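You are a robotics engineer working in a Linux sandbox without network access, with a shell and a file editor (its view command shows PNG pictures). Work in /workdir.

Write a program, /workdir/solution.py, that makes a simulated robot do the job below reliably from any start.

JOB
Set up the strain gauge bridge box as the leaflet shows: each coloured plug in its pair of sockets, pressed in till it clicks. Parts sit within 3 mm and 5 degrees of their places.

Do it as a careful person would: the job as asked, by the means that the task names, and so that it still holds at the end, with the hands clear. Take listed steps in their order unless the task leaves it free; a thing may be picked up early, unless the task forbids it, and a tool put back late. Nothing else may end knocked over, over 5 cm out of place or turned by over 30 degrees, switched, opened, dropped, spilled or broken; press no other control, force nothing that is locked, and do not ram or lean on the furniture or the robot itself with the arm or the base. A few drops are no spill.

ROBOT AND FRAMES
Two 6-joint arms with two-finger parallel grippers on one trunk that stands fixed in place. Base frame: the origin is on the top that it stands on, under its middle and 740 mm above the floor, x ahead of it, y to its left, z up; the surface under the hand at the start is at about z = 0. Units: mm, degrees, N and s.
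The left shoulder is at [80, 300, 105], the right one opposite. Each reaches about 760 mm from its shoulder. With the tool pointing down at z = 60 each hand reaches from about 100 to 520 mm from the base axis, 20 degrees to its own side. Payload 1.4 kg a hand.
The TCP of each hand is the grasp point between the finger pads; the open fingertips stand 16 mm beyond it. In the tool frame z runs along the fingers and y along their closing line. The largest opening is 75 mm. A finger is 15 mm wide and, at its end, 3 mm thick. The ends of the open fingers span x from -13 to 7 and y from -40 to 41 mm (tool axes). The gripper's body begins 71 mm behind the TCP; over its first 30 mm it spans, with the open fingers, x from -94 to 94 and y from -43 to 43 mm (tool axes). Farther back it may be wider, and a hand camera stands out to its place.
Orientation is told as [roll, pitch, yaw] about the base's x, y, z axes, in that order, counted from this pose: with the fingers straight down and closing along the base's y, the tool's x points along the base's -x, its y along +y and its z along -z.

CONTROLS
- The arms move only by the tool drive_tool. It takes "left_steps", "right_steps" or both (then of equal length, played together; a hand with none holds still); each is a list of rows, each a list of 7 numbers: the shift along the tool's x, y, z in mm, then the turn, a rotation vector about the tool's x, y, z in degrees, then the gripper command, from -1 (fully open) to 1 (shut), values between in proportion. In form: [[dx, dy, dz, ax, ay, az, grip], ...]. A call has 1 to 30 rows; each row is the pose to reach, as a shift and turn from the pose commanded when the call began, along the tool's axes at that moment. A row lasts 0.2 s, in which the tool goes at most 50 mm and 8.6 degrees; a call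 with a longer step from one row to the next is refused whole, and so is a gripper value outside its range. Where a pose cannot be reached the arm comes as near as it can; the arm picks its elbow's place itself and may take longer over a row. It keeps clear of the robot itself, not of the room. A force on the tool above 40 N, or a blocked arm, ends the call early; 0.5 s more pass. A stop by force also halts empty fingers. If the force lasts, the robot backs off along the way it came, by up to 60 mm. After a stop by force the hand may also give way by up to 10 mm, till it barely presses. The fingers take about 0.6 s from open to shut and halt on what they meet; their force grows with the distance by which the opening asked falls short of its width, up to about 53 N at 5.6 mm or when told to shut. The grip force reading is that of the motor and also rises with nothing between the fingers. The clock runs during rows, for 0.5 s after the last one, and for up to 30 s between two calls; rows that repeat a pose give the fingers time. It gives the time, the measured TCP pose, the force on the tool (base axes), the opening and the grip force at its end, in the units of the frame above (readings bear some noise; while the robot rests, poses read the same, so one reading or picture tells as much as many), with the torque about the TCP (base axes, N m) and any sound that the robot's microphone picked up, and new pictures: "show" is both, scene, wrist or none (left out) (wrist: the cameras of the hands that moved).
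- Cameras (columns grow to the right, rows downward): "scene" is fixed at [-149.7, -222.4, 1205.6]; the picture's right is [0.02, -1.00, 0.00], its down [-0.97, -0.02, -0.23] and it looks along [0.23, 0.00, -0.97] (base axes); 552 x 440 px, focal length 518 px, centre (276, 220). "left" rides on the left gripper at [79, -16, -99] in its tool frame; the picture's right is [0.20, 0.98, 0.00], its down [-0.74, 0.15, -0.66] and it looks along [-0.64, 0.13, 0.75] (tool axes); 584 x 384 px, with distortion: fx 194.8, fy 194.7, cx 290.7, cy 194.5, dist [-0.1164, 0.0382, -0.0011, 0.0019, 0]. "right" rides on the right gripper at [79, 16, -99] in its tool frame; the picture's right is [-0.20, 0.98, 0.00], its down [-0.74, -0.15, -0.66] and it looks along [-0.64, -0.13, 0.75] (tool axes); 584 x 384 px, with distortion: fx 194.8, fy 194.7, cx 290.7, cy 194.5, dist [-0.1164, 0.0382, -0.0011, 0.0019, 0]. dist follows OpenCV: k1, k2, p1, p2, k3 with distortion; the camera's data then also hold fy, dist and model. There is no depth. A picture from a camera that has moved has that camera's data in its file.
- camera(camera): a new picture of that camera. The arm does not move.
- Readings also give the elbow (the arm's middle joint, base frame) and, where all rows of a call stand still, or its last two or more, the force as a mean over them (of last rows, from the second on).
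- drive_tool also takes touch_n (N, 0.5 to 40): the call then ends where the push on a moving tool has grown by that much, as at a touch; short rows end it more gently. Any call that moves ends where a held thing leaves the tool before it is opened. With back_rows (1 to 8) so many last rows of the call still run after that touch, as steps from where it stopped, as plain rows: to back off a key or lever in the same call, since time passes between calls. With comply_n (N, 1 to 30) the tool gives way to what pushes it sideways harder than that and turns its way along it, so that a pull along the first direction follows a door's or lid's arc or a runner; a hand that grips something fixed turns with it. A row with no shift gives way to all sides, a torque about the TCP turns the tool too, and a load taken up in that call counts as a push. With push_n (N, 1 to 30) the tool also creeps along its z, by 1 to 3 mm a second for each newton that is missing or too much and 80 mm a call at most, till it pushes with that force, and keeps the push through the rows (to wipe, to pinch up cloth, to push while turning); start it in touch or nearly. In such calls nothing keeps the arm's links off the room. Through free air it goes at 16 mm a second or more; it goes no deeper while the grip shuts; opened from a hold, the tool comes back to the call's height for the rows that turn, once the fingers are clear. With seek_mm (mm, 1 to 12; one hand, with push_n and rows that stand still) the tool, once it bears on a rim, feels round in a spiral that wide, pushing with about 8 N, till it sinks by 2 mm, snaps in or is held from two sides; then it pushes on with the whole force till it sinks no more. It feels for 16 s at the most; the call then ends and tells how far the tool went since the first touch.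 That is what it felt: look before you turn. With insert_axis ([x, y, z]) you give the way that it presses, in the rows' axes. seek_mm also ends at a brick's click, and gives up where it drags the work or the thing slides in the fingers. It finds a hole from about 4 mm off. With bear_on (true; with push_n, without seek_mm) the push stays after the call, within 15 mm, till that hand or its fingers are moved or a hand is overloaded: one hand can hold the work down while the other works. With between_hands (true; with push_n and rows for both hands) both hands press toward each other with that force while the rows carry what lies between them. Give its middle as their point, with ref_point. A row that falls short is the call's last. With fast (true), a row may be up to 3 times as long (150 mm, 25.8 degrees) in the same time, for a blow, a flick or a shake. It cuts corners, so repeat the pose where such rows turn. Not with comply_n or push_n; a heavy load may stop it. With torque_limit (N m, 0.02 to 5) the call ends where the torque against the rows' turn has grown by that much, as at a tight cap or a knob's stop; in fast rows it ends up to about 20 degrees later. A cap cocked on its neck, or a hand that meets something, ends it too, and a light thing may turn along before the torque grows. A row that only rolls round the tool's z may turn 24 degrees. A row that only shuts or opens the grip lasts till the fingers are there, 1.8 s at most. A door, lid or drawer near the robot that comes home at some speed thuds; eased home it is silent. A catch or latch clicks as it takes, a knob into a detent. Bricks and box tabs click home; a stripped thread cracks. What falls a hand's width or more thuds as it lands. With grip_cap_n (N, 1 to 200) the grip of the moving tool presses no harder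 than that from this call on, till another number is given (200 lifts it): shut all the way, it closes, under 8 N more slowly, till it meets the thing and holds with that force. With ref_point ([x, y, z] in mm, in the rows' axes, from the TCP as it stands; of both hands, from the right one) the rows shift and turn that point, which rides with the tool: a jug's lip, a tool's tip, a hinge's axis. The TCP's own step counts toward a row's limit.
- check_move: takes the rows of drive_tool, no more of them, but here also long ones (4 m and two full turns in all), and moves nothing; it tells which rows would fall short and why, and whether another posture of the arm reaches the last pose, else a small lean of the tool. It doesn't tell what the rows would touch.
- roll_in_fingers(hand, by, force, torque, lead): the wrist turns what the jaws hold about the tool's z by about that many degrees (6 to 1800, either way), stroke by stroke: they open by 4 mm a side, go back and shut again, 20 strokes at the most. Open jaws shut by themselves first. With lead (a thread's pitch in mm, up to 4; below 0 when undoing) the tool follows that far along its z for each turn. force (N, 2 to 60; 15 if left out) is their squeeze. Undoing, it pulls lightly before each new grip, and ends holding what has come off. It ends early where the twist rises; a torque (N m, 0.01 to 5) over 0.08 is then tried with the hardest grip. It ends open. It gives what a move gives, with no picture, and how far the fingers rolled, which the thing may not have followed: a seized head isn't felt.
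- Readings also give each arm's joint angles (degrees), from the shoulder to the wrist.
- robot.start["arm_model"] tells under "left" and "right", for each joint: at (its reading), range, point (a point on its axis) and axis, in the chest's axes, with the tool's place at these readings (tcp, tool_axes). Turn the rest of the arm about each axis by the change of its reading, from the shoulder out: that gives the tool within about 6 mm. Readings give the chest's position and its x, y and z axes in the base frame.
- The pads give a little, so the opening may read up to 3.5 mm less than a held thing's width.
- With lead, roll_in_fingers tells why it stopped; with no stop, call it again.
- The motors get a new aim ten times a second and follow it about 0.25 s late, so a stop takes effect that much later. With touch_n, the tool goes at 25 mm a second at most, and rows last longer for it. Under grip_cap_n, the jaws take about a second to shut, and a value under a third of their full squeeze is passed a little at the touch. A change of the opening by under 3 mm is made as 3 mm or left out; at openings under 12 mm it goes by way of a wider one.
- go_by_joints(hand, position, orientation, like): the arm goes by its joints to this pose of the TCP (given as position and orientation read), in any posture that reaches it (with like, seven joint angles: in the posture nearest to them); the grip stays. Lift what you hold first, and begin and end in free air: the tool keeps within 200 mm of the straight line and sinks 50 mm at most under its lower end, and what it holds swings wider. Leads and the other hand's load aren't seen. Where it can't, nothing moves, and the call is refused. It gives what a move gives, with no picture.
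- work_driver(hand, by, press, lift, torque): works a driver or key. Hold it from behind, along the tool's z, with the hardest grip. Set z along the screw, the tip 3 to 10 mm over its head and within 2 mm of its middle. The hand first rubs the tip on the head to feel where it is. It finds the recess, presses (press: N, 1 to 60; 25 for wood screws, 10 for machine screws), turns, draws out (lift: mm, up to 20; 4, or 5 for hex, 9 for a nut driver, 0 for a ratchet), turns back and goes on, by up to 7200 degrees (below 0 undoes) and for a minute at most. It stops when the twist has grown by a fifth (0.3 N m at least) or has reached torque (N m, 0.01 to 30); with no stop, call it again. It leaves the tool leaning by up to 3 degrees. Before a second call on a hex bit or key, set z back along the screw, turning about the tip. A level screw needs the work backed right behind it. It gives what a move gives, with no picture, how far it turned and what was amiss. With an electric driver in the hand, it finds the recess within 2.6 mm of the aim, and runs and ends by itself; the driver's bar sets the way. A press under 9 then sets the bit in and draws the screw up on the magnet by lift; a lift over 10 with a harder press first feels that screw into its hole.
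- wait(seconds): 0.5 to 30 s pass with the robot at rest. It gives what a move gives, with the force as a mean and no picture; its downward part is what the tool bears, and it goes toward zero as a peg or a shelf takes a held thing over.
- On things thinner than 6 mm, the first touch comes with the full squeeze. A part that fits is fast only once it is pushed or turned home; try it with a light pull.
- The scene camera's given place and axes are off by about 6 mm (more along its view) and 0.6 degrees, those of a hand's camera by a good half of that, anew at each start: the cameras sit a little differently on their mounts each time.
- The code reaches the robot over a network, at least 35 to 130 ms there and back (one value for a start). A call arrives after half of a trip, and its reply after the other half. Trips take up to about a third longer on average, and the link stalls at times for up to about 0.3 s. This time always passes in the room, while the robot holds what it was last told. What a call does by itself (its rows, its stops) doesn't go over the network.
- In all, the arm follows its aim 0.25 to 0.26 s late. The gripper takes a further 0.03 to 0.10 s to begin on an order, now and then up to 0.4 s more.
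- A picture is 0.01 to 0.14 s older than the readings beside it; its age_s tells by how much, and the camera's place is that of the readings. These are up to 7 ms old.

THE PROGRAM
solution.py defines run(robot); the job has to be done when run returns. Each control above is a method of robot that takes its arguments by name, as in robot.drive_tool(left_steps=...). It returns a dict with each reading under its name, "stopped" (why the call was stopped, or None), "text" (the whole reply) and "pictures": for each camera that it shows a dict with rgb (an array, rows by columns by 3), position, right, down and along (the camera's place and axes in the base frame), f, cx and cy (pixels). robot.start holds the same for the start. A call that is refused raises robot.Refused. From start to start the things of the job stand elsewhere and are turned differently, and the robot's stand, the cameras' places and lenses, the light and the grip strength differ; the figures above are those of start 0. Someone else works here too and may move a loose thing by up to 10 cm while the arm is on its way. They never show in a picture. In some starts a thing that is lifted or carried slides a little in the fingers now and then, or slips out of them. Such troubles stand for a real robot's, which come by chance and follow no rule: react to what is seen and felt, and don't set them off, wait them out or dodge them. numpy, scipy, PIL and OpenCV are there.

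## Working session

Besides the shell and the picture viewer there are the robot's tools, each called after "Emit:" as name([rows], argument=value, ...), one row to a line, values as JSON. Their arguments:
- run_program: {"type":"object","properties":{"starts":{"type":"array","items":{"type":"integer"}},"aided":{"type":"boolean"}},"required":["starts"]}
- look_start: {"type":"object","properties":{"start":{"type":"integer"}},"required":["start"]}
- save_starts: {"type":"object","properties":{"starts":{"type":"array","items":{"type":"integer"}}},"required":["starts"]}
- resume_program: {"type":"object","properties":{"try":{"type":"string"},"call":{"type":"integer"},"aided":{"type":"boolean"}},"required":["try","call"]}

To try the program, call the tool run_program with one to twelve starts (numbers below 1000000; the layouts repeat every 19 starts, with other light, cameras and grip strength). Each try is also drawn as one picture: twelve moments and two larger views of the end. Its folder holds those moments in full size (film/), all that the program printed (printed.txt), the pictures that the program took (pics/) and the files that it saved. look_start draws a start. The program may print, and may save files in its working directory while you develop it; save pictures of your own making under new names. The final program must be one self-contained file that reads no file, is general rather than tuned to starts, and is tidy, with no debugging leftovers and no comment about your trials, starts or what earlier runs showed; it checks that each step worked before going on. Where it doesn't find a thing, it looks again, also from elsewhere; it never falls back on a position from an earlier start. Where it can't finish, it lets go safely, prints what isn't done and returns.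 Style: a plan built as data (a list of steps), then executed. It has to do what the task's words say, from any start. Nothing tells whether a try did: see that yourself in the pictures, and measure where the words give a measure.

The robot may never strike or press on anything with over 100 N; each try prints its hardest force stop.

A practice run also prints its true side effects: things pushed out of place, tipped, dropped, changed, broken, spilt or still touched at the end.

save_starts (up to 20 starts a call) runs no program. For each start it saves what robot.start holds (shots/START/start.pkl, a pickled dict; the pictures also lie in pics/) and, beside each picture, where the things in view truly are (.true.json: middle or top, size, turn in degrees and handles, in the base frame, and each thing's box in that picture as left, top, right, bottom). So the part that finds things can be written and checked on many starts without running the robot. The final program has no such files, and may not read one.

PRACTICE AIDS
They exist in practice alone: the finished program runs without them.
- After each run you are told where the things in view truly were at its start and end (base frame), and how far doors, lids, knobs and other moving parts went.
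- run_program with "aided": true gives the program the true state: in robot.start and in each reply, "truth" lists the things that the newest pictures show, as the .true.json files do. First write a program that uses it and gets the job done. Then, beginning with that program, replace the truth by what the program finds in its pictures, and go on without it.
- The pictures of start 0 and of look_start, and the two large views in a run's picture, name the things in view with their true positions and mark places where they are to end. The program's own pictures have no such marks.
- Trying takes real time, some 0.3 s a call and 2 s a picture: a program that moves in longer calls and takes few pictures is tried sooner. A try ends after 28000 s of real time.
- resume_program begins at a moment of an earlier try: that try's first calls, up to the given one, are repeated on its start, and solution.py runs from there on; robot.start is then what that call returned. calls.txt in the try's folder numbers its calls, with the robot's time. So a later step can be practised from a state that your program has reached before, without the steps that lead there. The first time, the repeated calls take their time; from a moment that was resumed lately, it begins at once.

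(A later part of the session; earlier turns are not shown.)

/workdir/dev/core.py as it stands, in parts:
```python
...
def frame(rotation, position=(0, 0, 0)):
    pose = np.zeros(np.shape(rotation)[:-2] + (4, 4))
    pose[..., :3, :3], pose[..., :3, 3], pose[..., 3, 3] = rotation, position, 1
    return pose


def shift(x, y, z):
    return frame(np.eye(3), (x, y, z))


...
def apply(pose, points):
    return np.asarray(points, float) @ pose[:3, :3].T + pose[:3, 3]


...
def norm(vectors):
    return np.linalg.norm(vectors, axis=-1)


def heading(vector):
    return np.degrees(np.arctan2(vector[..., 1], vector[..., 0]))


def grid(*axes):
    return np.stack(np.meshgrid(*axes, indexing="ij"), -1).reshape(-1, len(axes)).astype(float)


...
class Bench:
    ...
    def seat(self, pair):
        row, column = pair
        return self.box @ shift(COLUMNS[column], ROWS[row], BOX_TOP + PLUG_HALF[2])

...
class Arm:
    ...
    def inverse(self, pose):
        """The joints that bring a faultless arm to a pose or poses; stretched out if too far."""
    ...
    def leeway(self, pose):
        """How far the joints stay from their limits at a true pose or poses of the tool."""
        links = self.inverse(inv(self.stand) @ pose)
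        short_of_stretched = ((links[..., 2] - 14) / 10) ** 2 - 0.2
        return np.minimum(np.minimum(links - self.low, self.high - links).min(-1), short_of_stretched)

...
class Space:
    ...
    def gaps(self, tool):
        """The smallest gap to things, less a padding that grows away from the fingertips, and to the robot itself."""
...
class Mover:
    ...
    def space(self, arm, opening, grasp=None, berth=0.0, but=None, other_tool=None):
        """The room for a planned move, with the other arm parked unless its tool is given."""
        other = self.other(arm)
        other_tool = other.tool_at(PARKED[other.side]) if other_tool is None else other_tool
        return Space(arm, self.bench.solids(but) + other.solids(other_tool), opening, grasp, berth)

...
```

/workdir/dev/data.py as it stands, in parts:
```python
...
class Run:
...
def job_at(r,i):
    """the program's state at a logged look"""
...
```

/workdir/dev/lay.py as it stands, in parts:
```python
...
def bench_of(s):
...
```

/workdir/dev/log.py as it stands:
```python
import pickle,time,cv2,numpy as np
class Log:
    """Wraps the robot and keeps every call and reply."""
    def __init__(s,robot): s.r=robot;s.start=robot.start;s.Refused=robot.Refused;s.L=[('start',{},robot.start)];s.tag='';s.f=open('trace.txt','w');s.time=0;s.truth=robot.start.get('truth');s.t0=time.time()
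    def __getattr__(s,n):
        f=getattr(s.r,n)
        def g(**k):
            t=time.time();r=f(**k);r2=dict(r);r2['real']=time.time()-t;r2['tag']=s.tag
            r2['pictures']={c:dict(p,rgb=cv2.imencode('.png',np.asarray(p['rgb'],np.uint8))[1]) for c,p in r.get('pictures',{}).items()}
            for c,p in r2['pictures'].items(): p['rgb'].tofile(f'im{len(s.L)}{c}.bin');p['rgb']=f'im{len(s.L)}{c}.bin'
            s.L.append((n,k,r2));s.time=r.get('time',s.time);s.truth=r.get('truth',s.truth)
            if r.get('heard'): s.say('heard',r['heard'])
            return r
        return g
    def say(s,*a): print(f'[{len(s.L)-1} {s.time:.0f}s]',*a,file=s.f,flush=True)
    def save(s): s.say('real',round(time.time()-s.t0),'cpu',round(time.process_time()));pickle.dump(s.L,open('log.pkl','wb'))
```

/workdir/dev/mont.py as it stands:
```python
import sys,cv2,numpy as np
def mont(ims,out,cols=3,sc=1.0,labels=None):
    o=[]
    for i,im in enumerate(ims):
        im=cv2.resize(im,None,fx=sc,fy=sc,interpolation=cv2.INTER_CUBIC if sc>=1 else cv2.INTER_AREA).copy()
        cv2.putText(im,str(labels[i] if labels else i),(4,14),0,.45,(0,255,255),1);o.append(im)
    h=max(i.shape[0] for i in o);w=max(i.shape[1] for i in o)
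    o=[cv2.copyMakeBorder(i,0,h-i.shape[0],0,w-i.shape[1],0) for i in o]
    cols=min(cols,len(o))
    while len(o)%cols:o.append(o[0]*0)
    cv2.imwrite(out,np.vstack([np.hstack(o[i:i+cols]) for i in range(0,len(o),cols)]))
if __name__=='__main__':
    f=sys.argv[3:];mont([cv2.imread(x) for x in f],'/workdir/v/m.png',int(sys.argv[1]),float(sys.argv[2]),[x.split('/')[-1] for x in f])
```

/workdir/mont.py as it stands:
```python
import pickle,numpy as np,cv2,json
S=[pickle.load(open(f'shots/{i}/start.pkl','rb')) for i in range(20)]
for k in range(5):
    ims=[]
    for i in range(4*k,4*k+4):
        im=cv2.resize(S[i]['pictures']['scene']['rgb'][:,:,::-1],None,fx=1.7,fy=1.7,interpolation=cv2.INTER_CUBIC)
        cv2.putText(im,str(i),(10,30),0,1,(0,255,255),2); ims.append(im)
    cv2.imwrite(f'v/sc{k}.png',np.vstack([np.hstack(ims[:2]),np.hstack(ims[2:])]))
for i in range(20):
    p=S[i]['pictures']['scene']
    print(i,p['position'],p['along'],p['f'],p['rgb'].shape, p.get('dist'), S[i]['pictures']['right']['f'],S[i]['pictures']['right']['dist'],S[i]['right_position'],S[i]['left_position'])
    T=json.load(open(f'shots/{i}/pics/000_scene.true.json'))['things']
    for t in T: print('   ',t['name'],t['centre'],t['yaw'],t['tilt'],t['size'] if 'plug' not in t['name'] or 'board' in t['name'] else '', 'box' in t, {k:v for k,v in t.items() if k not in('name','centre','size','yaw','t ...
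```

```bash
cd /workdir; cat src/k_*.py
```

```text
# ---------------------------------------------------------------- handling plugs

LAYING_DOWN_COST = 7.0
# Berth from other things, how much wider than the plug the fingers open, and what that costs.
PICK_MARGINS = [(6, 16, 0), (3, 12, 2), (1.5, 9, 5), (0, 7, 9)]
SEARCH_OFFSETS = [(0, 0), (2.5, 0), (-2.5, 0), (0, 2.2), (0, -2.2)]


@dataclass
class Pick:
    arm: Arm
    plug: Plug
    grasp: Grasp
    opening: float
    lift: np.ndarray


class Worker(Watcher):
    """Takes plugs up, passes them from hand to hand and plugs them in."""

    def __init__(self, robot):
        super().__init__(robot)
        self.tried = []
        self.top_grasps, self.side_grasps = top_grasps(), side_grasps()
        self.meeting_poses = frame(Rotation.random(50000, 0).as_matrix(),
                                   self.rng.uniform((140, -80, 120), (340, 160, 250), (50000, 3)))

    # Choosing

    def plan_seating(self, arm, grasp, pair):
        """The pose in which an arm can offer a plug in this grasp to its sockets and from how high, or None."""
        if grasp.width != FACES_APART or grasp.tool[2, 2] > -0.7:
            return None
        space = self.space(arm, grasp.width + 6, but=pair)
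        tips = shift(0, 0, -PLUG_HALF[2] - PIN_LENGTH)
        for hover, cant, turn in itertools.product((52, 28), (0, 4, -4, 8, -8), (0, 180)):
            offer = tips @ frame(rx(cant) @ rz(turn)) @ inv(tips)
            low, high = (shift(0, 0, z) @ self.bench.seat(pair) @ offer @ grasp.tool for z in (5, hover))
            if arm.leeway(low) > 1 and space.clear_line(low, high, 1):
                return offer, hover
        return None

    def picker_for(self, pair):
        """The arm that is farther from a pair of sockets, and so passes plugs to the other."""
        return max(self.arms, key=lambda arm: norm(arm.foot - self.bench.seat(pair)[:3, 3]))

    def seating_grasps(self, taker, pair):
        """The grasps in which it is worth taking a plug over for a pair of sockets."""
        return (top for top in self.top_grasps
                if (top.cost < 2 or taker is not self.picker_for(pair)) and self.plan_seating(taker, top, pair))

    def plan_push(self, pair):
        """The most upright pose in which shut fingers can bear on the top of a plug."""
        top = self.bench.seat(pair) @ shift(0, 0, PLUG_HALF[2])
        leans = grid((0, 6, -6, 12, -12), range(-32, 33, 8), range(0, 360, 30))
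        tools = top @ frame(rx(leans[:, 0]) @ ry(leans[:, 1]) @ TOOL_DOWN @ rz(leans[:, 2])) @ shift(0, 0, -16)
        spaces = [self.space(arm, 0, but=pair) for arm in self.arms]
        options = [(norm(lean[:2]) + 6 * bool(lean[2] % 180) + 40 / leeway, space, tool) for space in spaces
                   for lean, tool, leeway in zip(leans, tools, space.arm.leeway(tools)) if leeway > 0.5]
        for _, space, tool in sorted(options, key=lambda option: option[0]):
            if space.clear_line(tool, shift(0, 0, 22) @ tool, 3):
                return space.arm, tool
        raise Setback("no hand can press on the plug")

    def plan_pick(self, plugs, pair):
        """The best way to take up one of these plugs for a pair of sockets."""
        @functools.cache
        def taking(taker):
            return next(self.seating_grasps(taker, pair), None)

        @functools.cache
        def leads_on(arm, grasp):
            if grasp.width == FACES_APART:
                return self.plan_seating(arm, grasp, pair)
            taker = self.other(arm)
            return taking(taker) and gap_between_hands(arm, grasp.squeezed(), taker, taking(taker)) > 4

        options = []
        for plug, arm in itertools.product(plugs, self.arms):
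            grasps = self.top_grasps if stands(plug.pose) else self.side_grasps
            tools = plug.pose @ np.array([grasp.tool for grasp in grasps])
            leeways, steepness = arm.leeway(tools), -tools[:, 2, 2]
            costs = ([grasp.cost for grasp in grasps] + 25 / np.maximum(leeways, 1) + 40 * (0.55 - steepness).clip(0)
                     + sum(4 * np.exp(-apart(tools, tool) / 15) for tool in self.tried))
            for berth, extra, cost in PICK_MARGINS:
                spaces = {width: self.space(arm, width + extra, berth=berth, but=plug)
                          for width in (FACES_APART, SIDES_APART, ENDS_APART)}
                options += [(cost + detour + costs[i], detour, plug, grasps[i], spaces)
                            for i in np.flatnonzero((leeways > 2.5) & (steepness > 0.3))
                            for detour in (0, LAYING_DOWN_COST * (1 + 2 * stands(plug.pose)))]
        for _, detour, plug, grasp, spaces in sorted(options, key=lambda option: option[0]):
            space, tool = spaces[grasp.width], plug.pose @ grasp.tool
            if space.clearance(tool) > 1.5 and (detour or leads_on(space.arm, grasp)):
                for lift in [UP] if stands(plug.pose) else [UP, -tool[:3, 2]]:
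                    if space.clear_line(tool, shift(*50 * lift) @ tool, 1.5):
                        return Pick(space.arm, plug, grasp, space.opening, lift)
        self.bench.mapped = False
        raise Setback(f"no hand can get at a {plugs[0].colour} plug")

    def plan_meeting(self, giver, grasps):
        """One of these grasps for the other hand, and a pose of the plug where it can take it."""
        taker, given = self.other(giver), giver.grasp

        def comfort(arm, tools):
            return np.minimum(arm.leeway(tools), 42 - abs(arm.inverse(tools)[:, 2] - 90))

        poses = self.meeting_poses[comfort(giver, self.meeting_poses @ given.tool) > 8]
        options = []
        for taken in itertools.islice((g for g in grasps if gap_between_hands(giver, given, taker, g) > 2), 2):
            ease = np.minimum(comfort(giver, poses @ given.tool), comfort(taker, poses @ taken.tool))
            options += [(poses[i, 2, 3] / 12 - min(ease[i], 20), taken, poses[i]) for i in np.flatnonzero(ease > 8)]
        for _, taken, pose in sorted(options, key=lambda option: option[0])[:200]:
            hands = [(giver, given, pose @ given.tool), (taker, taken, pose @ taken.tool)]
            if all(Space(arm, self.bench.solids(), 50).clear_line(tool, tool @ shift(0, 0, -60), 27)
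                   and self.space(arm, grasp.width, other_tool=other_tool).clear_line(
                       tool @ shift(0, 0, -20), tool @ shift(0, 0, -60), 5)
                   for (arm, grasp, tool), (_, _, other_tool) in zip(hands, hands[::-1])):
                return taken, pose
        return None

    def plan_laying_down(self, arm, picker):
        """A pose flat on the table, clear of everything, where the picker can take the plug up well."""
        count = 30000
        poses = frame(rz(self.rng.uniform(0, 360, count)) @ rx(90),
                      self.rng.uniform((110, -250, PLUG_HALF[1]), (450, 250, PLUG_HALF[1]), (count, 3)))
        regrasp = poses @ frame(rx(-100) @ TOOL_DOWN @ rz(-90), (0, 0, -7)) @ PAD @ shift(0, 0, -2)
        if arm.grasp.tool[1, 2] > 0:
            poses = poses @ HALF_TURN
        spaces = self.space(arm, arm.grasp.width + 14, berth=5), self.space(picker, SIDES_APART + 16, berth=6)
        lowest = (apply(poses[0] @ arm.grasp.tool, spaces[0].hand)[:, 2] - spaces[0].padding).min()
        if lowest < -5:
            return None
        poses = shift(0, 0, max(1.0, 2 - lowest)) @ poses
        room = self.bench.room_at(poses[:, :3, 3])
        ease = np.minimum(arm.leeway(poses @ arm.grasp.tool), picker.leeway(regrasp))
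        merit = np.where((room > 32) & (ease > 6), np.minimum(ease, 20) + np.minimum(room, 65) / 2, 0)
        for i in np.argsort(-merit)[:min(900, np.count_nonzero(merit))]:
            if all(space.clear_line(tool, shift(0, 0, 50) @ tool, 0.5)
                   for space, tool in zip(spaces, (poses[i] @ arm.grasp.tool, regrasp[i]))):
                return poses[i]
        return None

    # Doing

    def shut_on(self, arm, plug, width):
        """Shuts the fingers and checks that they hold the plug."""
        wide = arm.opening
        arm.grip(0)
        if width == ENDS_APART and arm.read("opening") < 38:
            width -= PIN_LENGTH
        if abs(arm.read("opening") - width) > 4:
            arm.grip(wide)
            raise self.other(arm).slid() if self.other(arm).plug else self.lost(f"the {plug.colour} plug")
        arm.plug, arm.in_doubt = plug, False
        arm.grasp = arm.measured_grasp = Grasp(inv(plug.pose) @ arm.tool, width).squeezed()

    def take_up(self, pick):
        arm, plug = pick.arm, pick.plug

        def above(height):
            return shift(*height * pick.lift) @ plug.pose @ pick.grasp.tool

        self.tried.append(above(0))
        self.park(self.other(arm))
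        arm.opening = pick.opening
        self.go(arm, arm.solve(above(50)))
        views = [self.look(arm)]
        self.check_box(views[0])
        self.locate_resting(plug, views)
        arm.straight(above(24))
        trim = arm.settle(above(24), 1.2, tries=2)
        self.locate_resting(plug, views + [self.look(arm)])
        self.close_in(arm, above(0), trim)
        self.shut_on(arm, plug, pick.grasp.width)
        self.bench.loose.remove(plug)
        arm.straight(above(50))
        self.locate_held(arm)

    def hand_over(self, giver, taken, pose):
        taker, plug = self.other(giver), giver.plug
        self.go(giver, giver.solve(pose @ giver.grasp.tool))
        self.locate_held(giver)
        if gap_between_hands(giver, giver.grasp, taker, taken) < 1 or apart(giver.held_pose, pose) > 20:
            raise Setback("the grasp is not as planned")
        plug.pose, trim = giver.held_pose, 0.0
        taker.opening = taken.width + 16
        self.go(taker, taker.solve(plug.pose @ taken.tool @ shift(0, 0, -60)))
        for distance in (32, 24):
            taker.straight(plug.pose @ taken.tool @ shift(0, 0, -distance), trim=trim)
            trim = taker.settle(plug.pose @ taken.tool @ shift(0, 0, -distance), 1.5, tries=1)
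            plug.pose = self.locate_offered(giver, taker)
        self.close_in(taker, plug.pose @ taken.tool, trim)
        self.shut_on(taker, plug, taken.width)
        self.let_go(giver, 12, -50 * giver.tool[:3, 2])
        self.measure_grasp(taker, self.look(giver, at_plug=True), 1.3)

    def let_go(self, arm, extra, retreat):
        arm.plug = arm.grasp = None
        arm.grip(arm.read("opening") + extra)
        arm.straight(shift(*retreat) @ arm.tool)

    def lay_down(self, arm, pose):
        plug, tool = arm.plug, pose @ arm.grasp.tool
        self.go(arm, arm.solve(shift(0, 0, 50) @ tool))
        self.check_box(self.locate_held(arm))
        if apart(pose @ arm.grasp.tool, tool) > 5:
            raise Setback("the grasp is not as planned")
        arm.straight(tool, pace=10)
        arm.settle(tool, 2.0, tries=1)
        plug.pose = frame(pose[:3, :3], [*arm.held_pose[:2, 3], PLUG_HALF[1]])
        self.bench.loose.append(plug)
        self.let_go(arm, 14, 45 * UP)
        self.locate_resting(plug, [self.look(arm)])

    def press(self, arm, seated, point, forces):
        """Bears down toward a pose of the tool, harder and harder; gives whether it clicked."""
        arm.sounds.clear()
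        torques = np.zeros(6)
        for force in forces:
            height = arm.tool_at(arm.joints - SAG_PER_NM * torques)[2, 3] - seated[2, 3]
            if height < -6 or arm.heard_click:
                break
            torques = arm.torques(-force * UP, point)
            aim = arm.solve(shift(0, 0, min(height, 10)) @ seated) + (GIVE_PER_NM + SAG_PER_NM) * torques
            arm.drive([aim], pace=6, may_fall_short=True)
        return arm.heard_click

    def stands_proud(self, pair, views):
        """Whether a plug is short of home in its sockets; raises Setback if it is not in them."""
        bench, halfway = self.bench, self.bench.seat(pair) @ shift(0, 0, 2.5)
        shown = self.study(apply(halfway, 8 * UP), views, 1.3, but=pair)
        pose, merit = refit_plug(seen_merit(shown, WIRING[pair]), halfway, (1.3, 1.3, 5, 1, 1, 1), self.rng)
        if merit < DOUBTFUL or apart(pose, halfway) > 8:
            if pair in bench.clicked:
                return False
            del bench.plugged[pair]
            raise self.lost(f"the {WIRING[pair]} plug")
        return pose[2, 3] > halfway[2, 3]

    def push_home(self, pair):
        """Presses on the top of a plug that stands in its sockets; gives whether it clicked."""
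        arm, tool = self.plan_push(pair)
        self.park(self.other(arm))
        arm.opening = 0
        self.go(arm, arm.solve(shift(0, 0, 22) @ tool))
        arm.straight(shift(0, 0, 15) @ tool)
        trim = arm.settle(shift(0, 0, 15) @ tool, 1.0)
        arm.straight(shift(0, 0, 6) @ tool, pace=3, trim=trim)
        clicked = self.press(arm, tool, apply(tool, 16 * UP), [6, 14, 20, 25, 29, 33])
        arm.drive([arm.joints], pace=10)
        arm.straight(shift(0, 0, 22) @ tool)
        return clicked

    def plug_in(self, arm, pair, offer, hover):
        bench, plug = self.bench, arm.plug

        def seated(x=0.0, y=0.0):
            return bench.seat(pair) @ shift(x, y, 0) @ offer @ arm.grasp.tool

        planned = seated()
        self.go(arm, arm.solve(shift(0, 0, hover) @ planned))
        view = self.locate_held(arm)
        self.check_box(view)
        self.track_box(view, pair)
        if apart(seated(), planned, 50) > 7:
            raise Setback("the grasp is not as planned")
        for offset in SEARCH_OFFSETS:
            arm.drive([arm.solve(shift(0, 0, 24) @ seated())], pace=12)
            self.track_box(self.locate_held(arm), pair)
            arm.straight(shift(0, 0, 19) @ seated(*offset), pace=6)
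            trim = arm.settle(shift(0, 0, 18) @ seated(*offset), 0.7)
            arm.straight(shift(0, 0, 10) @ seated(*offset), pace=3, trim=trim)
            clicked = self.press(arm, seated(*offset), bench.seat(pair)[:3, 3], [5, 11])
            if clicked or arm.tool[2, 3] - seated()[2, 3] < 9.5:
                break
        else:
            arm.drive([arm.solve(shift(0, 0, hover) @ seated())], pace=12)
            raise arm.slid()
        clicked = clicked or self.press(arm, seated(*offset), bench.seat(pair)[:3, 3], [15, 19, 23, 27])
        bench.plugged[pair] = plug
        if clicked:
            bench.clicked.add(pair)
        arm.drive([arm.joints], pace=10)
        self.let_go(arm, 7, (hover - 4) * UP)

    def set_aside(self, arm):
        """Lets go of the plug just above the barest part of the table."""
        depth = max(16, apply(inv(arm.grasp.tool), PLUG_SKIN)[:, 2].max())
        tools = frame(rz(heading(GROUND - arm.foot)) @ TOOL_DOWN, GROUND + (depth + 3) * UP)
        space = self.space(arm, arm.grasp.width + 14)
        for tool in tools[np.argsort(-self.bench.room_at(GROUND))]:
            if space.clear_line(tool, shift(0, 0, 60) @ tool, 1):
                break
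        else:
            raise Setback("there is no room to put the plug down")
        self.go(arm, arm.solve(shift(0, 0, 60) @ tool))
        arm.straight(tool, pace=10)
        self.let_go(arm, 14, 60 * UP)

    def change_grip(self, arm, pair):
        """Passes the plug to the other hand, or lays it down for the hand that can pass it on best."""
        if meeting := self.plan_meeting(arm, self.seating_grasps(self.other(arm), pair)):
            self.hand_over(arm, *meeting)
        elif (pose := self.plan_laying_down(arm, self.picker_for(pair))) is not None:
            self.lay_down(arm, pose)
        elif meeting := self.plan_meeting(arm, sorted(self.side_grasps, key=lambda grasp: grasp.cost)[:100]):
            self.hand_over(arm, *meeting)
        else:
            self.set_aside(arm)
            raise self.lost("the plug")

    def advance(self, pair):
        """Makes the next move that brings a plug nearer to its pair of sockets."""
        bench, arm = self.bench, next((arm for arm in self.arms if arm.plug), None)
        plugs = [plug for plug in bench.loose if plug.colour == WIRING[pair]]
        if not bench.mapped:
            self.survey()
        elif pair in bench.plugged:
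            was_home = not self.stands_proud(pair, [])
            if self.push_home(pair) or was_home:
                bench.clicked.add(pair)
        elif arm is None:
            if not plugs:
                raise self.lost(f"the {WIRING[pair]} plug")
            self.take_up(self.plan_pick(plugs, pair))
        else:
            self.park(self.other(arm))
            if arm.in_doubt:
                self.inspect_held(arm)
            elif seating := self.plan_seating(arm, arm.grasp, pair):
                self.plug_in(arm, pair, *seating)
            else:
                self.change_grip(arm, pair)
```

```bash
cd /workdir; cat dev/data.py | head -70; cat dev/dry.py | head -70; ls runs | tail -12; ls shots | tr '\n' ' '
```

```text
import sys,glob;sys.path.insert(0,'/workdir/dev')
from lay import *
from mont import mont
RUNS=['017_start3','017_start14']+[f'019_start{n}' for n in(19,20,22,26,28,29,35,36)]
class Run:
    def __init__(s,name):
        s.name=name;s.L=load(name);r=R();r.start=s.L[0][2];s.robot=r;s.A={k:Arm(r,k) for k in('right','left')}
        s.cams=[i for i,x in enumerate(s.L) if 'view' in x[2] and 'note' in x[2]]
    def tagged(s,t): return [i for i in s.cams if s.L[i][2]['tag']==t]
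    def view(s,i,arms=True):
        x=s.L[i][2];v=mkview(x);side=x['view']['side'];v.side=side;v.truth=x.get('truth',[]);v.i=i;v.x=x;sol=list(STAND)
        for k,a in s.A.items():
            T,o=x['note']['tools'][k];a.reply={k+'_opening':o};q=a.solids(T);sol+=q[:2] if k==side else q
        return v.without(sol) if arms else v
    def survey(s): return [s.view(i) for i in s.tagged('survey')[:9]]
def things(views):
    T={}
    for v in views:
        for t in v.truth:T[t['name'],tuple(t['centre'])]=t
    b=Bench()
    for t in T.values():
        n=t['name']
        if n=='bridge box':b.box=tpose(t)
        elif n=='leaflet':b.leaflet=tpose(t)
        elif n.endswith('board'):b.boards.append(tpose(t))
        else:b.loose.append(Plug(n.split()[0],tpose(t)))
    if b.box is not None:b.boards.sort(key=lambda B:(inv(b.box)@B)[0,3])
    b.holders=[B@shift(*h) for B in b.boards for h in HOLDERS][:-1];b.mapped=True
    return b
def bgr(v): return np.ascontiguousarray(v.rgb[...,::-1]).clip(0,255).astype(np.uint8)
PL=grid(range(0,660,20),range(-700,500,20),[0])
def balance(v,box):
    P=PL[norm(PL-v.pose[:3,3]*[1,1,0])<350];P=P[v.without([apply(box,BOX)]).shows(P)];c=sample(v.rgb,v.project(P)[0])+1
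    if len(c)>40:
        k=(c[:,:2].mean(1)-c[:,2]);c=c[k>=np.median(k)];v.table_colour=np.median(c,0)
    return v
def draw(im,v,shape,pose,col=(0,0,255),sc=1,org=(0,0)):
    n=shape.edge_count
    a,ok=v.project(apply(pose,shape.points[:n]-.3*shape.vectors[:n]));b,_=v.project(apply(pose,shape.points[:n]+.3*shape.vectors[:n]))
    for p,q in zip(a[ok],b[ok]):cv2.line(im,*[tuple((((x+.5-org)*sc-.5)*16).astype(int).tolist()) for x in(p,q)],col,1,cv2.LINE_AA,4)
def perr(p,t):
    e=min((untwist(inv(t)@p@h) for h in(np.eye(4),HALF_TURN)),key=lambda e:norm(e[3:]));return norm(e[:3]),norm(e[3:])
def exact(r,i):
    """view with the pose taken from the picture's own camera data"""
    x=r.L[i][2];d=x['view'];a=r.A[d['side']];a.set_errors(d['errors'])
    if 'creep' not in d:
        q=a.inverse(camera_pose(x['pictures'][d['side']])@inv(a.given_mount));D=a.tool_at(q)@inv(a.tool_at(d['joints']))
        d['creep']=norm((D@d['tool']-d['tool'])[:3,3]);d['tool']=D@d['tool'];d['pose']=D@d['pose']
    return balance(r.view(i),x['note']['box'])
def job_at(r,i):
    """the program's state at a logged look"""
    class Rb:
        start=r.robot.start;Refused=KeyError
        def check_move(s,**k): return dict(text='')
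    j=Job(Rb());n=r.L[i][2]['note'];j.bench=copy.deepcopy(n['bench'])
    for a in j.arms:
        a.set_errors([r.L[k][2]['view']['errors'] for k in r.cams if r.L[k][2]['view']['side']==a.side][-1])
        a.take_reply(next(x[2] for x in r.L[i::-1] if 'left_position' in x[2]));a.command=a.joints
        if a.side in n['held']:
            c,p=n['held'][a.side];a.plug=Plug(c,p);a.grasp=Grasp(inv(p)@n['tools'][a.side][0],min((16.,32.,34.,46.),key=lambda w:abs(w-.6-a.read('opening'))))
    return j
"""Kinematic dry run of the planner on the 19 layouts."""
import sys;sys.path.insert(0,'/workdir/dev')
from lay import *
class Fake:
    class Refused(Exception):pass
    def __init__(s,n): s.start=pickle.load(open(f'/workdir/shots/{n}/start.pkl','rb'));s.st={k:v for k,v in s.start.items()};s.st['stopped']=None;s.time=0;s.T={}
    def pose(s,h):
        if h not in s.T: r,p,y=s.st[h+'_orientation'];s.T[h]=frame(rz(y)@ry(p)@rx(r)@TOOL_DOWN,s.st[h+'_position'])
        return s.T[h]
    def drive_tool(s,**k):
        for h in('left','right'):
            if h+'_steps' in k:
                row=k[h+'_steps'][-1];T=s.T[h]=s.pose(h)@twist(np.array(row[:6]));s.time+=.6+.2*len(k[h+'_steps'])
                s.st[h+'_position']=T[:3,3];s.st[h+'_orientation']=Rotation.from_matrix(T[:3,:3]@TOOL_DOWN).as_euler('xyz',degrees=True)
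                if row[6]<1:s.st[h+'_opening']=(1-row[6])*37.5
        return dict(s.st)
    def check_move(s,**k): return dict(text='')
class Dry(Worker):
    def look(s,a,**k):pass
    def measure_grasp(s,*a):pass
    def locate_resting(s,*a):pass
    def locate_held(s,*a):pass
    def locate_offered(s,g,t):return g.held_pose
    def check_box(s,*a):pass
    def track_box(s,*a):pass
    def shut_on(s,a,p,w): a.robot.st[a.side+'_opening']=w;super().shut_on(a,p,w)
    def press(s,*a): return True
    def take_up(s,p): s.o+=f'{p.arm.side[0]}{ {16:"W",34:"N",46:"L"}[p.grasp.width]}{p.grasp.cost:.0f}/{p.opening-p.grasp.width:.0f}';super().take_up(p)
    def hand_over(s,g,t,p): s.o+=f'H{p[2,3]:.0f}';super().hand_over(g,t,p)
    def lay_down(s,*a): s.o+='_';super().lay_down(*a)
for n in map(int,sys.argv[1:]):
    r=Fake(n);w=Dry(r);w.bench=bench_of(n);w.o='';t=time.time()
    for a in w.arms:a.drive([PARKED[a.side]])
    for c,pair in PLAN_:
        w.o+=' '+c[:3]+':';w.tried=[]
        try:
            for k in range(8):
                if pair in w.bench.plugged:w.o+='p'+w.plan_push(pair)[0].side[0];break
                w.advance(pair)
        except Setback as e:
            w.o+=f'!!{e}!!'
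            for a in w.arms:a.plug=a.grasp=None;a.drive([PARKED[a.side]])
    print(n,f'{r.time:.0f}s cpu{time.time()-t:.0f}',w.o,flush=True)
023_start1
023_start19
023_start36
023_start6
024_start40
024_start41
024_start42
024_start43
024_start46
024_start47
024_start48
024_start55
0 1 10 11 12 13 14 15 16 17 18 19 2 3 4 5 6 7 8 9 
```

```bash
cd /workdir; ls runs/024_start55 runs/024_start55/film; cat dev/aid.py | head -60
```

```text
runs/024_start55:
calls.txt
film
film.png
im100right.bin
im1018left.bin
im1022left.bin
im1049left.bin
im1052left.bin
im1059left.bin
im107right.bin
im1081left.bin
im1085left.bin
im109right.bin
im1107left.bin
im1111left.bin
im1118left.bin
im111right.bin
im1140left.bin
im1144left.bin
im1167left.bin
im1170left.bin
im1174left.bin
im1197left.bin
im11right.bin
im1201left.bin
im1223left.bin
im1226left.bin
im1231left.bin
im1253left.bin
im1257left.bin
im1279left.bin
im1282left.bin
im1289left.bin
im128right.bin
im1312left.bin
im1316left.bin
im131right.bin
im1338left.bin
im1341left.bin
im1346left.bin
im1368left.bin
im1372left.bin
im138right.bin
im1397left.bin
im1400left.bin
im1407left.bin
im140right.bin
im1429left.bin
im142right.bin
im1433left.bin
im1458left.bin
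im1461left.bin
im1465left.bin
im1487left.bin
im1491left.bin
im14right.bin
im1514left.bin
im1517left.bin
im1522left.bin
im1544left.bin
im1548left.bin
im1570left.bin
im1574left.bin
im1580left.bin
im158right.bin
im1602left.bin
im1607left.bin
im161right.bin
im1629left.bin
im1633left.bin
im1638left.bin
im1660left.bin
im1664left.bin
im168right.bin
im1690left.bin
im1694left.bin
im16right.bin
im1701left.bin
im1726left.bin
im1730left.bin
im1758left.bin
im1760left.bin
im1767left.bin
im1789left.bin
im1793left.bin
im1817left.bin
im1820left.bin
im1825left.bin
im1853left.bin
im1857left.bin
im1882left.bin
im1886left.bin
im1891left.bin
im18right.bin
im1913left.bin
im1918left.bin
im1940left.bin
im1944left.bin
im1948left.bin
im1970left.bin
im1975left.bin
im1998left.bin
im2001left.bin
im2006left.bin
im2028left.bin
im2033left.bin
im2055left.bin
im2059left.bin
im2065left.bin
im2090left.bin
im2094left.bin
im2120right.bin
im2124right.bin
im2131right.bin
im2136right.bin
im213right.bin
im2141right.bin
im2165left.bin
im2168left.bin
im2175left.bin
im218right.bin
im2198left.bin
im2202left.bin
im2224left.bin
im2227left.bin
im2234left.bin
im2256left.bin
im2260left.bin
im2284right.bin
im2288right.bin
im2295right.bin
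im2297right.bin
im22right.bin
im2302right.bin
im231left.bin
im2326left.bin
im2329left.bin
im2336left.bin
im233left.bin
im2362left.bin
im2367left.bin
im238left.bin
im2391left.bin
im2394left.bin
im2401left.bin
im240left.bin
im2429left.bin
im2434left.bin
im244right.bin
im2460left.bin
im2463left.bin
im2468left.bin
im246right.bin
im2493left.bin
im2497left.bin
im2520left.bin
im2523left.bin
im2528left.bin
im253left.bin
im254right.bin
im2550left.bin
im2555left.bin
im2577left.bin
im257right.bin
im2581left.bin
im2588left.bin
im259right.bin
im25right.bin
im2610left.bin
im2615left.bin
im2638left.bin
im2641left.bin
im2648left.bin
im2673left.bin
im2678left.bin
im2704left.bin
im2708left.bin
im2715left.bin
im2738left.bin
im273left.bin
im2743left.bin
im2768left.bin
im2772left.bin
im2779left.bin
im277left.bin
im27right.bin
im2805left.bin
im2809left.bin
im2838right.bin
im2842right.bin
im284left.bin
im286left.bin
im2878left.bin
im2881left.bin
im2888left.bin
im290right.bin
im2914left.bin
im2919left.bin
im293right.bin
im2942left.bin
im2945left.bin
im2949left.bin
im2971left.bin
im2975left.bin
im2997left.bin
im3000left.bin
im3007left.bin
im301left.bin
im3029left.bin
im302right.bin
im3034left.bin
im3057left.bin
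im305right.bin
im3061left.bin
im3068left.bin
im307right.bin
im3097left.bin
im30right.bin
im3102left.bin
im3127left.bin
im3130left.bin
im3137left.bin
im3159left.bin
im3163left.bin
im3190left.bin
im3194left.bin
im3198left.bin
im320right.bin
im3220left.bin
im3225left.bin
im324right.bin
im3250left.bin
im3253left.bin
im3257left.bin
im3279left.bin
im3283left.bin
im32right.bin
im3306left.bin
im3309left.bin
im3314left.bin
im331right.bin
im3336left.bin
im333right.bin
im3341left.bin
im3364left.bin
im3367left.bin
im3371left.bin
im337left.bin
im3394left.bin
im3398left.bin
im339left.bin
im3421left.bin
im3425left.bin
im3432left.bin
im344right.bin
im3455left.bin
im3459left.bin
im345left.bin
im3481left.bin
im3484left.bin
im3488left.bin
im349left.bin
im3515left.bin
im351left.bin
im3520left.bin
im3543left.bin
im3547left.bin
im3552left.bin
im3577left.bin
im3582left.bin
im35left.bin
im3613left.bin
im3616left.bin
im3621left.bin
im362left.bin
im3644left.bin
im3648left.bin
im3672left.bin
im3675left.bin
im3679left.bin
im3701left.bin
im3705left.bin
im3729right.bin
im3733right.bin
im373left.bin
im3740right.bin
im3742right.bin
im3747right.bin
im3771left.bin
im3774left.bin
im3781left.bin
im3807left.bin
im3811left.bin
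im3836left.bin
im3838left.bin
im3844left.bin
im384left.bin
im3870left.bin
im3874left.bin
im38left.bin
im3900left.bin
im3903left.bin
im3909left.bin
im391left.bin
im3931left.bin
im3936left.bin
im3961left.bin
im3964left.bin
im3969left.bin
im3997left.bin
im4002left.bin
im4024left.bin
im4028left.bin
im4033left.bin
im404right.bin
im4055left.bin
im4059left.bin
im405left.bin
im4082left.bin
im4086left.bin
im4093left.bin
im409left.bin
im4116left.bin
im411left.bin
im4121left.bin
im4164left.bin
im4167left.bin
im4172left.bin
im4196left.bin
im41left.bin
im4201left.bin
im4242left.bin
im4245left.bin
im4252left.bin
im4274left.bin
im4279left.bin
im427left.bin
im429left.bin
im4304left.bin
im4307left.bin
im4314left.bin
im4339left.bin
im4344left.bin
im4370left.bin
im4374left.bin
im4378left.bin
im4400left.bin
im4405left.bin
im4428left.bin
im4432left.bin
im4436left.bin
im443left.bin
im4458left.bin
im4463left.bin
im446left.bin
im4485left.bin
im4489left.bin
im4496left.bin
im44left.bin
im4518left.bin
im4523left.bin
im453left.bin
im4547right.bin
im4549right.bin
im4556right.bin
im4558right.bin
im455left.bin
im4563right.bin
im4585right.bin
im4588right.bin
im4592right.bin
im4594right.bin
im4599right.bin
im459right.bin
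im461right.bin
im4621right.bin
im4624right.bin
im4629right.bin
im4636right.bin
im4641right.bin
im467left.bin
im468right.bin
im471right.bin
im473right.bin
im47left.bin
im486right.bin
im490right.bin
im496right.bin
im498right.bin
im49left.bin
im500right.bin
im513right.bin
im517right.bin
im51left.bin
im524right.bin
im526right.bin
im528right.bin
im53left.bin
im542right.bin
im546right.bin
im551right.bin
im553right.bin
im557left.bin
im55left.bin
im560left.bin
im568right.bin
im569left.bin
im572left.bin
im574left.bin
im57left.bin
im588right.bin
im591right.bin
im596right.bin
im60left.bin
im625right.bin
im630right.bin
im636left.bin
im639left.bin
im63right.bin
im646left.bin
im652left.bin
im656right.bin
im658right.bin
im65right.bin
im663left.bin
im664right.bin
im669right.bin
im671right.bin
im67right.bin
im692right.bin
im696right.bin
im69right.bin
im700right.bin
im715right.bin
im71right.bin
im720right.bin
im74right.bin
im753right.bin
im757right.bin
im762right.bin
im76right.bin
im773right.bin
im778right.bin
im78right.bin
im802left.bin
im806left.bin
im80right.bin
im813left.bin
im835left.bin
im839left.bin
im83right.bin
im85right.bin
im861left.bin
im864left.bin
im870left.bin
im87right.bin
im892left.bin
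im896left.bin
im89right.bin
im8right.bin
im918left.bin
im922left.bin
im929left.bin
im92right.bin
im957left.bin
im95right.bin
im961left.bin
im97right.bin
im986left.bin
im988left.bin
im992left.bin
log.pkl
pics
printed.txt
solution.py
trace.txt

runs/024_start55/film:
00_0s.png
01_54s.png
02_144s.png
03_253s.png
04_394s.png
05_607s.png
06_925s.png
07_1141s.png
08_1406s.png
09_1733s.png
10_2371s.png
11_2694s.png
from core import *
import core,pickle
from log import Log
np.set_printoptions(precision=2,suppress=True,linewidth=200)
def tpose(t):
    R=rz(t['yaw'])@rx(t['tilt'])
    if t['name'].endswith('plug'): return frame(R,np.array(t['centre'])+7*R[:,2])
    return frame(rz(t['yaw']),[*t['centre'][:2],0])
def tbox(truth): return tpose([t for t in truth if t['name']=='bridge box'][0])
_look=Arm.look
def look(self):
    v=_look(self)
    if hasattr(self.robot,'L'): self.robot.L[-1][2]['view']=dict(side=self.side,pose=v.pose,tool=self.tool,opening=self.read('opening'),joints=self.joints,creep=0,errors=self.errors.copy(),held=self.plug and (self.plug.colour,self.grasp.tool,self.grasp.width))
    return v
Arm.look=look
def load(run):
    L=pickle.load(open(f'/workdir/runs/{run}/log.pkl','rb'))
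    for x in L:
        for p in x[2].get('pictures',{}).values():
            if isinstance(p['rgb'],str):p['rgb']=f'/workdir/runs/{run}/'+p['rgb']
    return L
def pic(p): return dict(p,rgb=cv2.imdecode(np.fromfile(p['rgb'],np.uint8),1)) if isinstance(p['rgb'],str) else p
def mkview(r):
    d=r['view'];return View(pic(r['pictures'][d['side']]),d['pose'],d.get('tc',180*TABLE_TINT)).without([apply(d['tool'],s) for s in gripper_solids(d['opening'])])
BB={'N':TOOL_DOWN@rz(90),'W':TOOL_DOWN,'L':rx(90)@TOOL_DOWN};WD={'N':34,'W':16,'L':46}
def GG(k,ang,flip,p): return frame(BB[k]@ry(ang)@rz(180*flip),p)@shift(0,0,-11)
def wire(im,v,solid,col,sc,org=(0,0)):
    px,_=v.project(solid);px=(px+.5-org)*sc
    for f in FACES: cv2.polylines(im,[(px[f]*16).astype(np.int32)],True,col,1,cv2.LINE_AA,4)
def crop(v,p,half=(70,50),sc=4):
    c=v.project(p)[0].round().astype(int);o=c-half
    im=cv2.warpAffine(v.rgb[...,::-1].clip(0,255).astype(np.uint8),np.float32([[sc,0,(-o[0]+.5)*sc-.5],[0,sc,(-o[1]+.5)*sc-.5]]),(half[0]*2*sc,half[1]*2*sc),flags=cv2.INTER_CUBIC);return im,o
BODY_=block((-17,17),(-8,8),(-16,16))
PLAN_=[(c,(r,k)) for r,cs in((1,'black blue yellow white'),(2,'black green red orange'),(3,'black - red white')) for c,k in zip(cs.split(),COLUMNS) if c!='-']
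```

```bash
cd /workdir; cat > /tmp/a.py <<'E'
from lay import *
for n in range(19):
    b=bench_of(n);f=np.array([60,-300.])
    r=sorted((round(norm(b.seat(p)[:2,3]-f)),p) for p in WIRING)
    d=apply(inv(b.seat(r[0][1])),[60,-300,0])
    print(n,b.box[:2,3].round(),round(heading(b.box[:,1])),r[:2],d[:2].round(), 'foot in box',apply(inv(b.box),[60,-300,0])[:2].round())
E
./py /tmp/a.py; df -h /workdir | tail -1
```

```text
0 [ 228. -300.] 10 [(128, (3, 'bridge')), (129, (3, 'shunt'))] [  55. -115.] foot in box [ -29. -165.]
1 [ 361. -203.] 37 [(250, (3, 'bridge')), (281, (3, 'shunt'))] [ -20. -249.] foot in box [-104. -299.]
2 [ 313. -156.] 7 [(220, (3, 'gain')), (234, (3, 'shunt'))] [  28. -219.] foot in box [ 112. -269.]
3 [ 285. -255.] 0 [(176, (3, 'shunt')), (179, (3, 'gain'))] [  17. -175.] foot in box [  45. -225.]
4 [ 285. -155.] 0 [(185, (3, 'gain')), (211, (3, 'shunt'))] [  61. -175.] foot in box [ 145. -225.]
5 [ 299. -240.] 4 [(193, (3, 'shunt')), (197, (3, 'gain'))] [  15. -193.] foot in box [  43. -243.]
6 [ 248. -145.] 2 [(157, (3, 'gain')), (187, (3, 'shunt'))] [  64. -143.] foot in box [ 148. -193.]
7 [ 297. -241.] 3 [(191, (3, 'shunt')), (193, (3, 'gain'))] [  19. -190.] foot in box [  47. -240.]
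8 [ 285. -155.] 0 [(185, (3, 'gain')), (211, (3, 'shunt'))] [  61. -175.] foot in box [ 145. -225.]
9 [ 285. -155.] 0 [(185, (3, 'gain')), (211, (3, 'shunt'))] [  61. -175.] foot in box [ 145. -225.]
10 [ 246. -136.] 0 [(158, (3, 'gain')), (192, (3, 'shunt'))] [  80. -136.] foot in box [ 164. -186.]
11 [ 270. -248.] -10 [(148, (3, 'gain')), (159, (3, 'shunt'))] [   4. -148.] foot in box [  88. -198.]
12 [ 382. -191.] 45 [(263, (3, 'bridge')), (304, (2, 'bridge'))] [ -67. -255.] foot in box [-151. -305.]
13 [276. -71.] 0 [(220, (3, 'gain')), (254, (2, 'gain'))] [ 145. -166.] foot in box [ 229. -216.]
14 [ 294. -208.] -4 [(179, (3, 'gain')), (194, (3, 'shunt'))] [  24. -177.] foot in box [ 108. -227.]
15 [ 258. -176.] 2 [(156, (3, 'gain')), (176, (3, 'shunt'))] [  33. -152.] foot in box [ 117. -202.]
16 [258. -44.] 7 [(230, (3, 'gain')), (264, (2, 'gain'))] [ 146. -178.] foot in box [ 230. -228.]
17 [ 206. -228.] -2 [(94, (3, 'gain')), (105, (3, 'shunt'))] [ -7. -93.] foot in box [  77. -143.]
18 [ 292. -272.] 2 [(183, (3, 'shunt')), (194, (3, 'gain'))] [  -8. -183.] foot in box [  20. -233.]
/dev/vda        252G  5.5G   76G   7% /
```

View /workdir/runs/024_start55/film/06_925s.png

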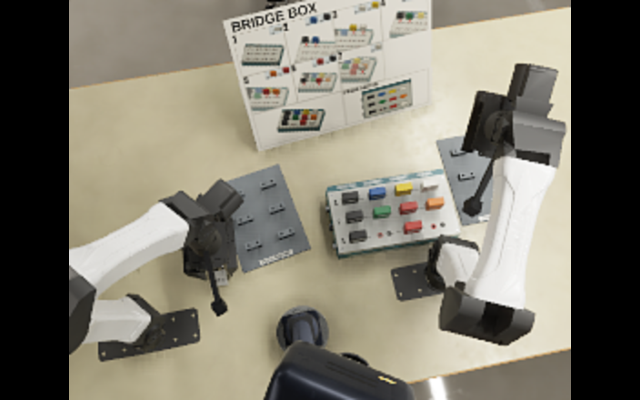

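```bash
cd /workdir; cat > /tmp/a.py <<'E'
from data import *
r=Run('024_start55');i=[i for i in r.cams if i>95][0];j=job_at(r,i);b=j.bench
print(j.arms[0].limits.T,[a.errors[:6] for a in j.arms])
for a in j.arms:
  sp=j.space(a,0)
  for x in(-30,-15,0,15,30,60):
    leans=grid((0,10,-10,20,-20),range(-60,61,10),range(0,360,15))
    T=b.box@shift(x,-86,36)@frame(rx(leans[:,0])@ry(leans[:,1])@TOOL_DOWN@rz(leans[:,2]))@shift(0,0,-16)
    L=a.leeway(T);o=[(*sp.gaps(t),l,*e) for t,l,e in zip(T,L,leans) if l>2]
    o=sorted([k for k in o if k[0]>1],key=lambda k:-min(k[1],k[2]*3))
    print(a.side,x,len(o),np.round(o[:2]).tolist())
a=j.arms[1];sp=j.space(a,22,but=(3,'gain'))
for g in j.top_grasps:
    t=b.seat((3,'gain'))@g.tool;print(g.cost,a.leeway(t).round(),a.inverse(t).round(),np.round(sp.gaps(t))) if a.leeway(t)>-8 else 0
E
./py /tmp/a.py
```

```text
[[-148.  -88.    2.  -88.    2. -118.]
 [ 173.  118.  175.   88.  178.  118.]] [array([-0.  , -0.25,  0.02,  0.63, -1.86,  1.17]), array([-0.  ,  0.32, -0.48, -3.5 , -0.63,  3.12])]
right -30 161 [[3.0, 11.0, 26.0, 0.0, 20.0, 165.0], [4.0, 11.0, 25.0, 10.0, 10.0, 150.0]]
right -15 163 [[3.0, 11.0, 22.0, 0.0, 10.0, 165.0], [2.0, 11.0, 17.0, 0.0, 0.0, 120.0]]
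right 0 146 [[1.0, 10.0, 17.0, -10.0, 0.0, 165.0], [3.0, 10.0, 19.0, 0.0, 0.0, 165.0]]
right 15 111 [[1.0, 9.0, 13.0, -10.0, -20.0, 165.0], [3.0, 8.0, 15.0, 0.0, -20.0, 165.0]]
right 30 62 [[2.0, 5.0, 12.0, 0.0, -30.0, 150.0], [1.0, 5.0, 13.0, -10.0, -20.0, 165.0]]
right 60 12 [[1.0, -4.0, 11.0, -10.0, -20.0, 165.0], [1.0, -6.0, 11.0, -10.0, -10.0, 180.0]]
left -30 41 [[3.0, 21.0, 42.0, 0.0, -30.0, 0.0], [3.0, 20.0, 66.0, 0.0, -40.0, 0.0]]
left -15 30 [[3.0, 20.0, 59.0, 0.0, -40.0, 0.0], [1.0, 19.0, 61.0, 0.0, -40.0, 15.0]]
left 0 16 [[2.0, 18.0, 51.0, 0.0, -40.0, 345.0], [2.0, 16.0, 56.0, 10.0, -40.0, 330.0]]
left 15 9 [[2.0, 15.0, 71.0, 10.0, -50.0, 330.0], [2.0, 12.0, 73.0, 20.0, -50.0, 315.0]]
left 30 2 [[2.0, 12.0, 69.0, 20.0, -50.0, 315.0], [1.0, 1.0, 6.0, 0.0, -40.0, 105.0]]
left 60 0 []
1.0 -4.0 [ 82.  70.  14.  88.  89. -10.] [-22.  14.]
2.0 -0.0 [ 81.  69.  14.  81.  87. -10.] [-18.  12.]
3.0 -0.0 [ 81.  68.  14.  74.  86. -10.] [-14.  15.]
4.0 -0.0 [ 80.  68.  14.  67.  84. -10.] [-10.  21.]
```

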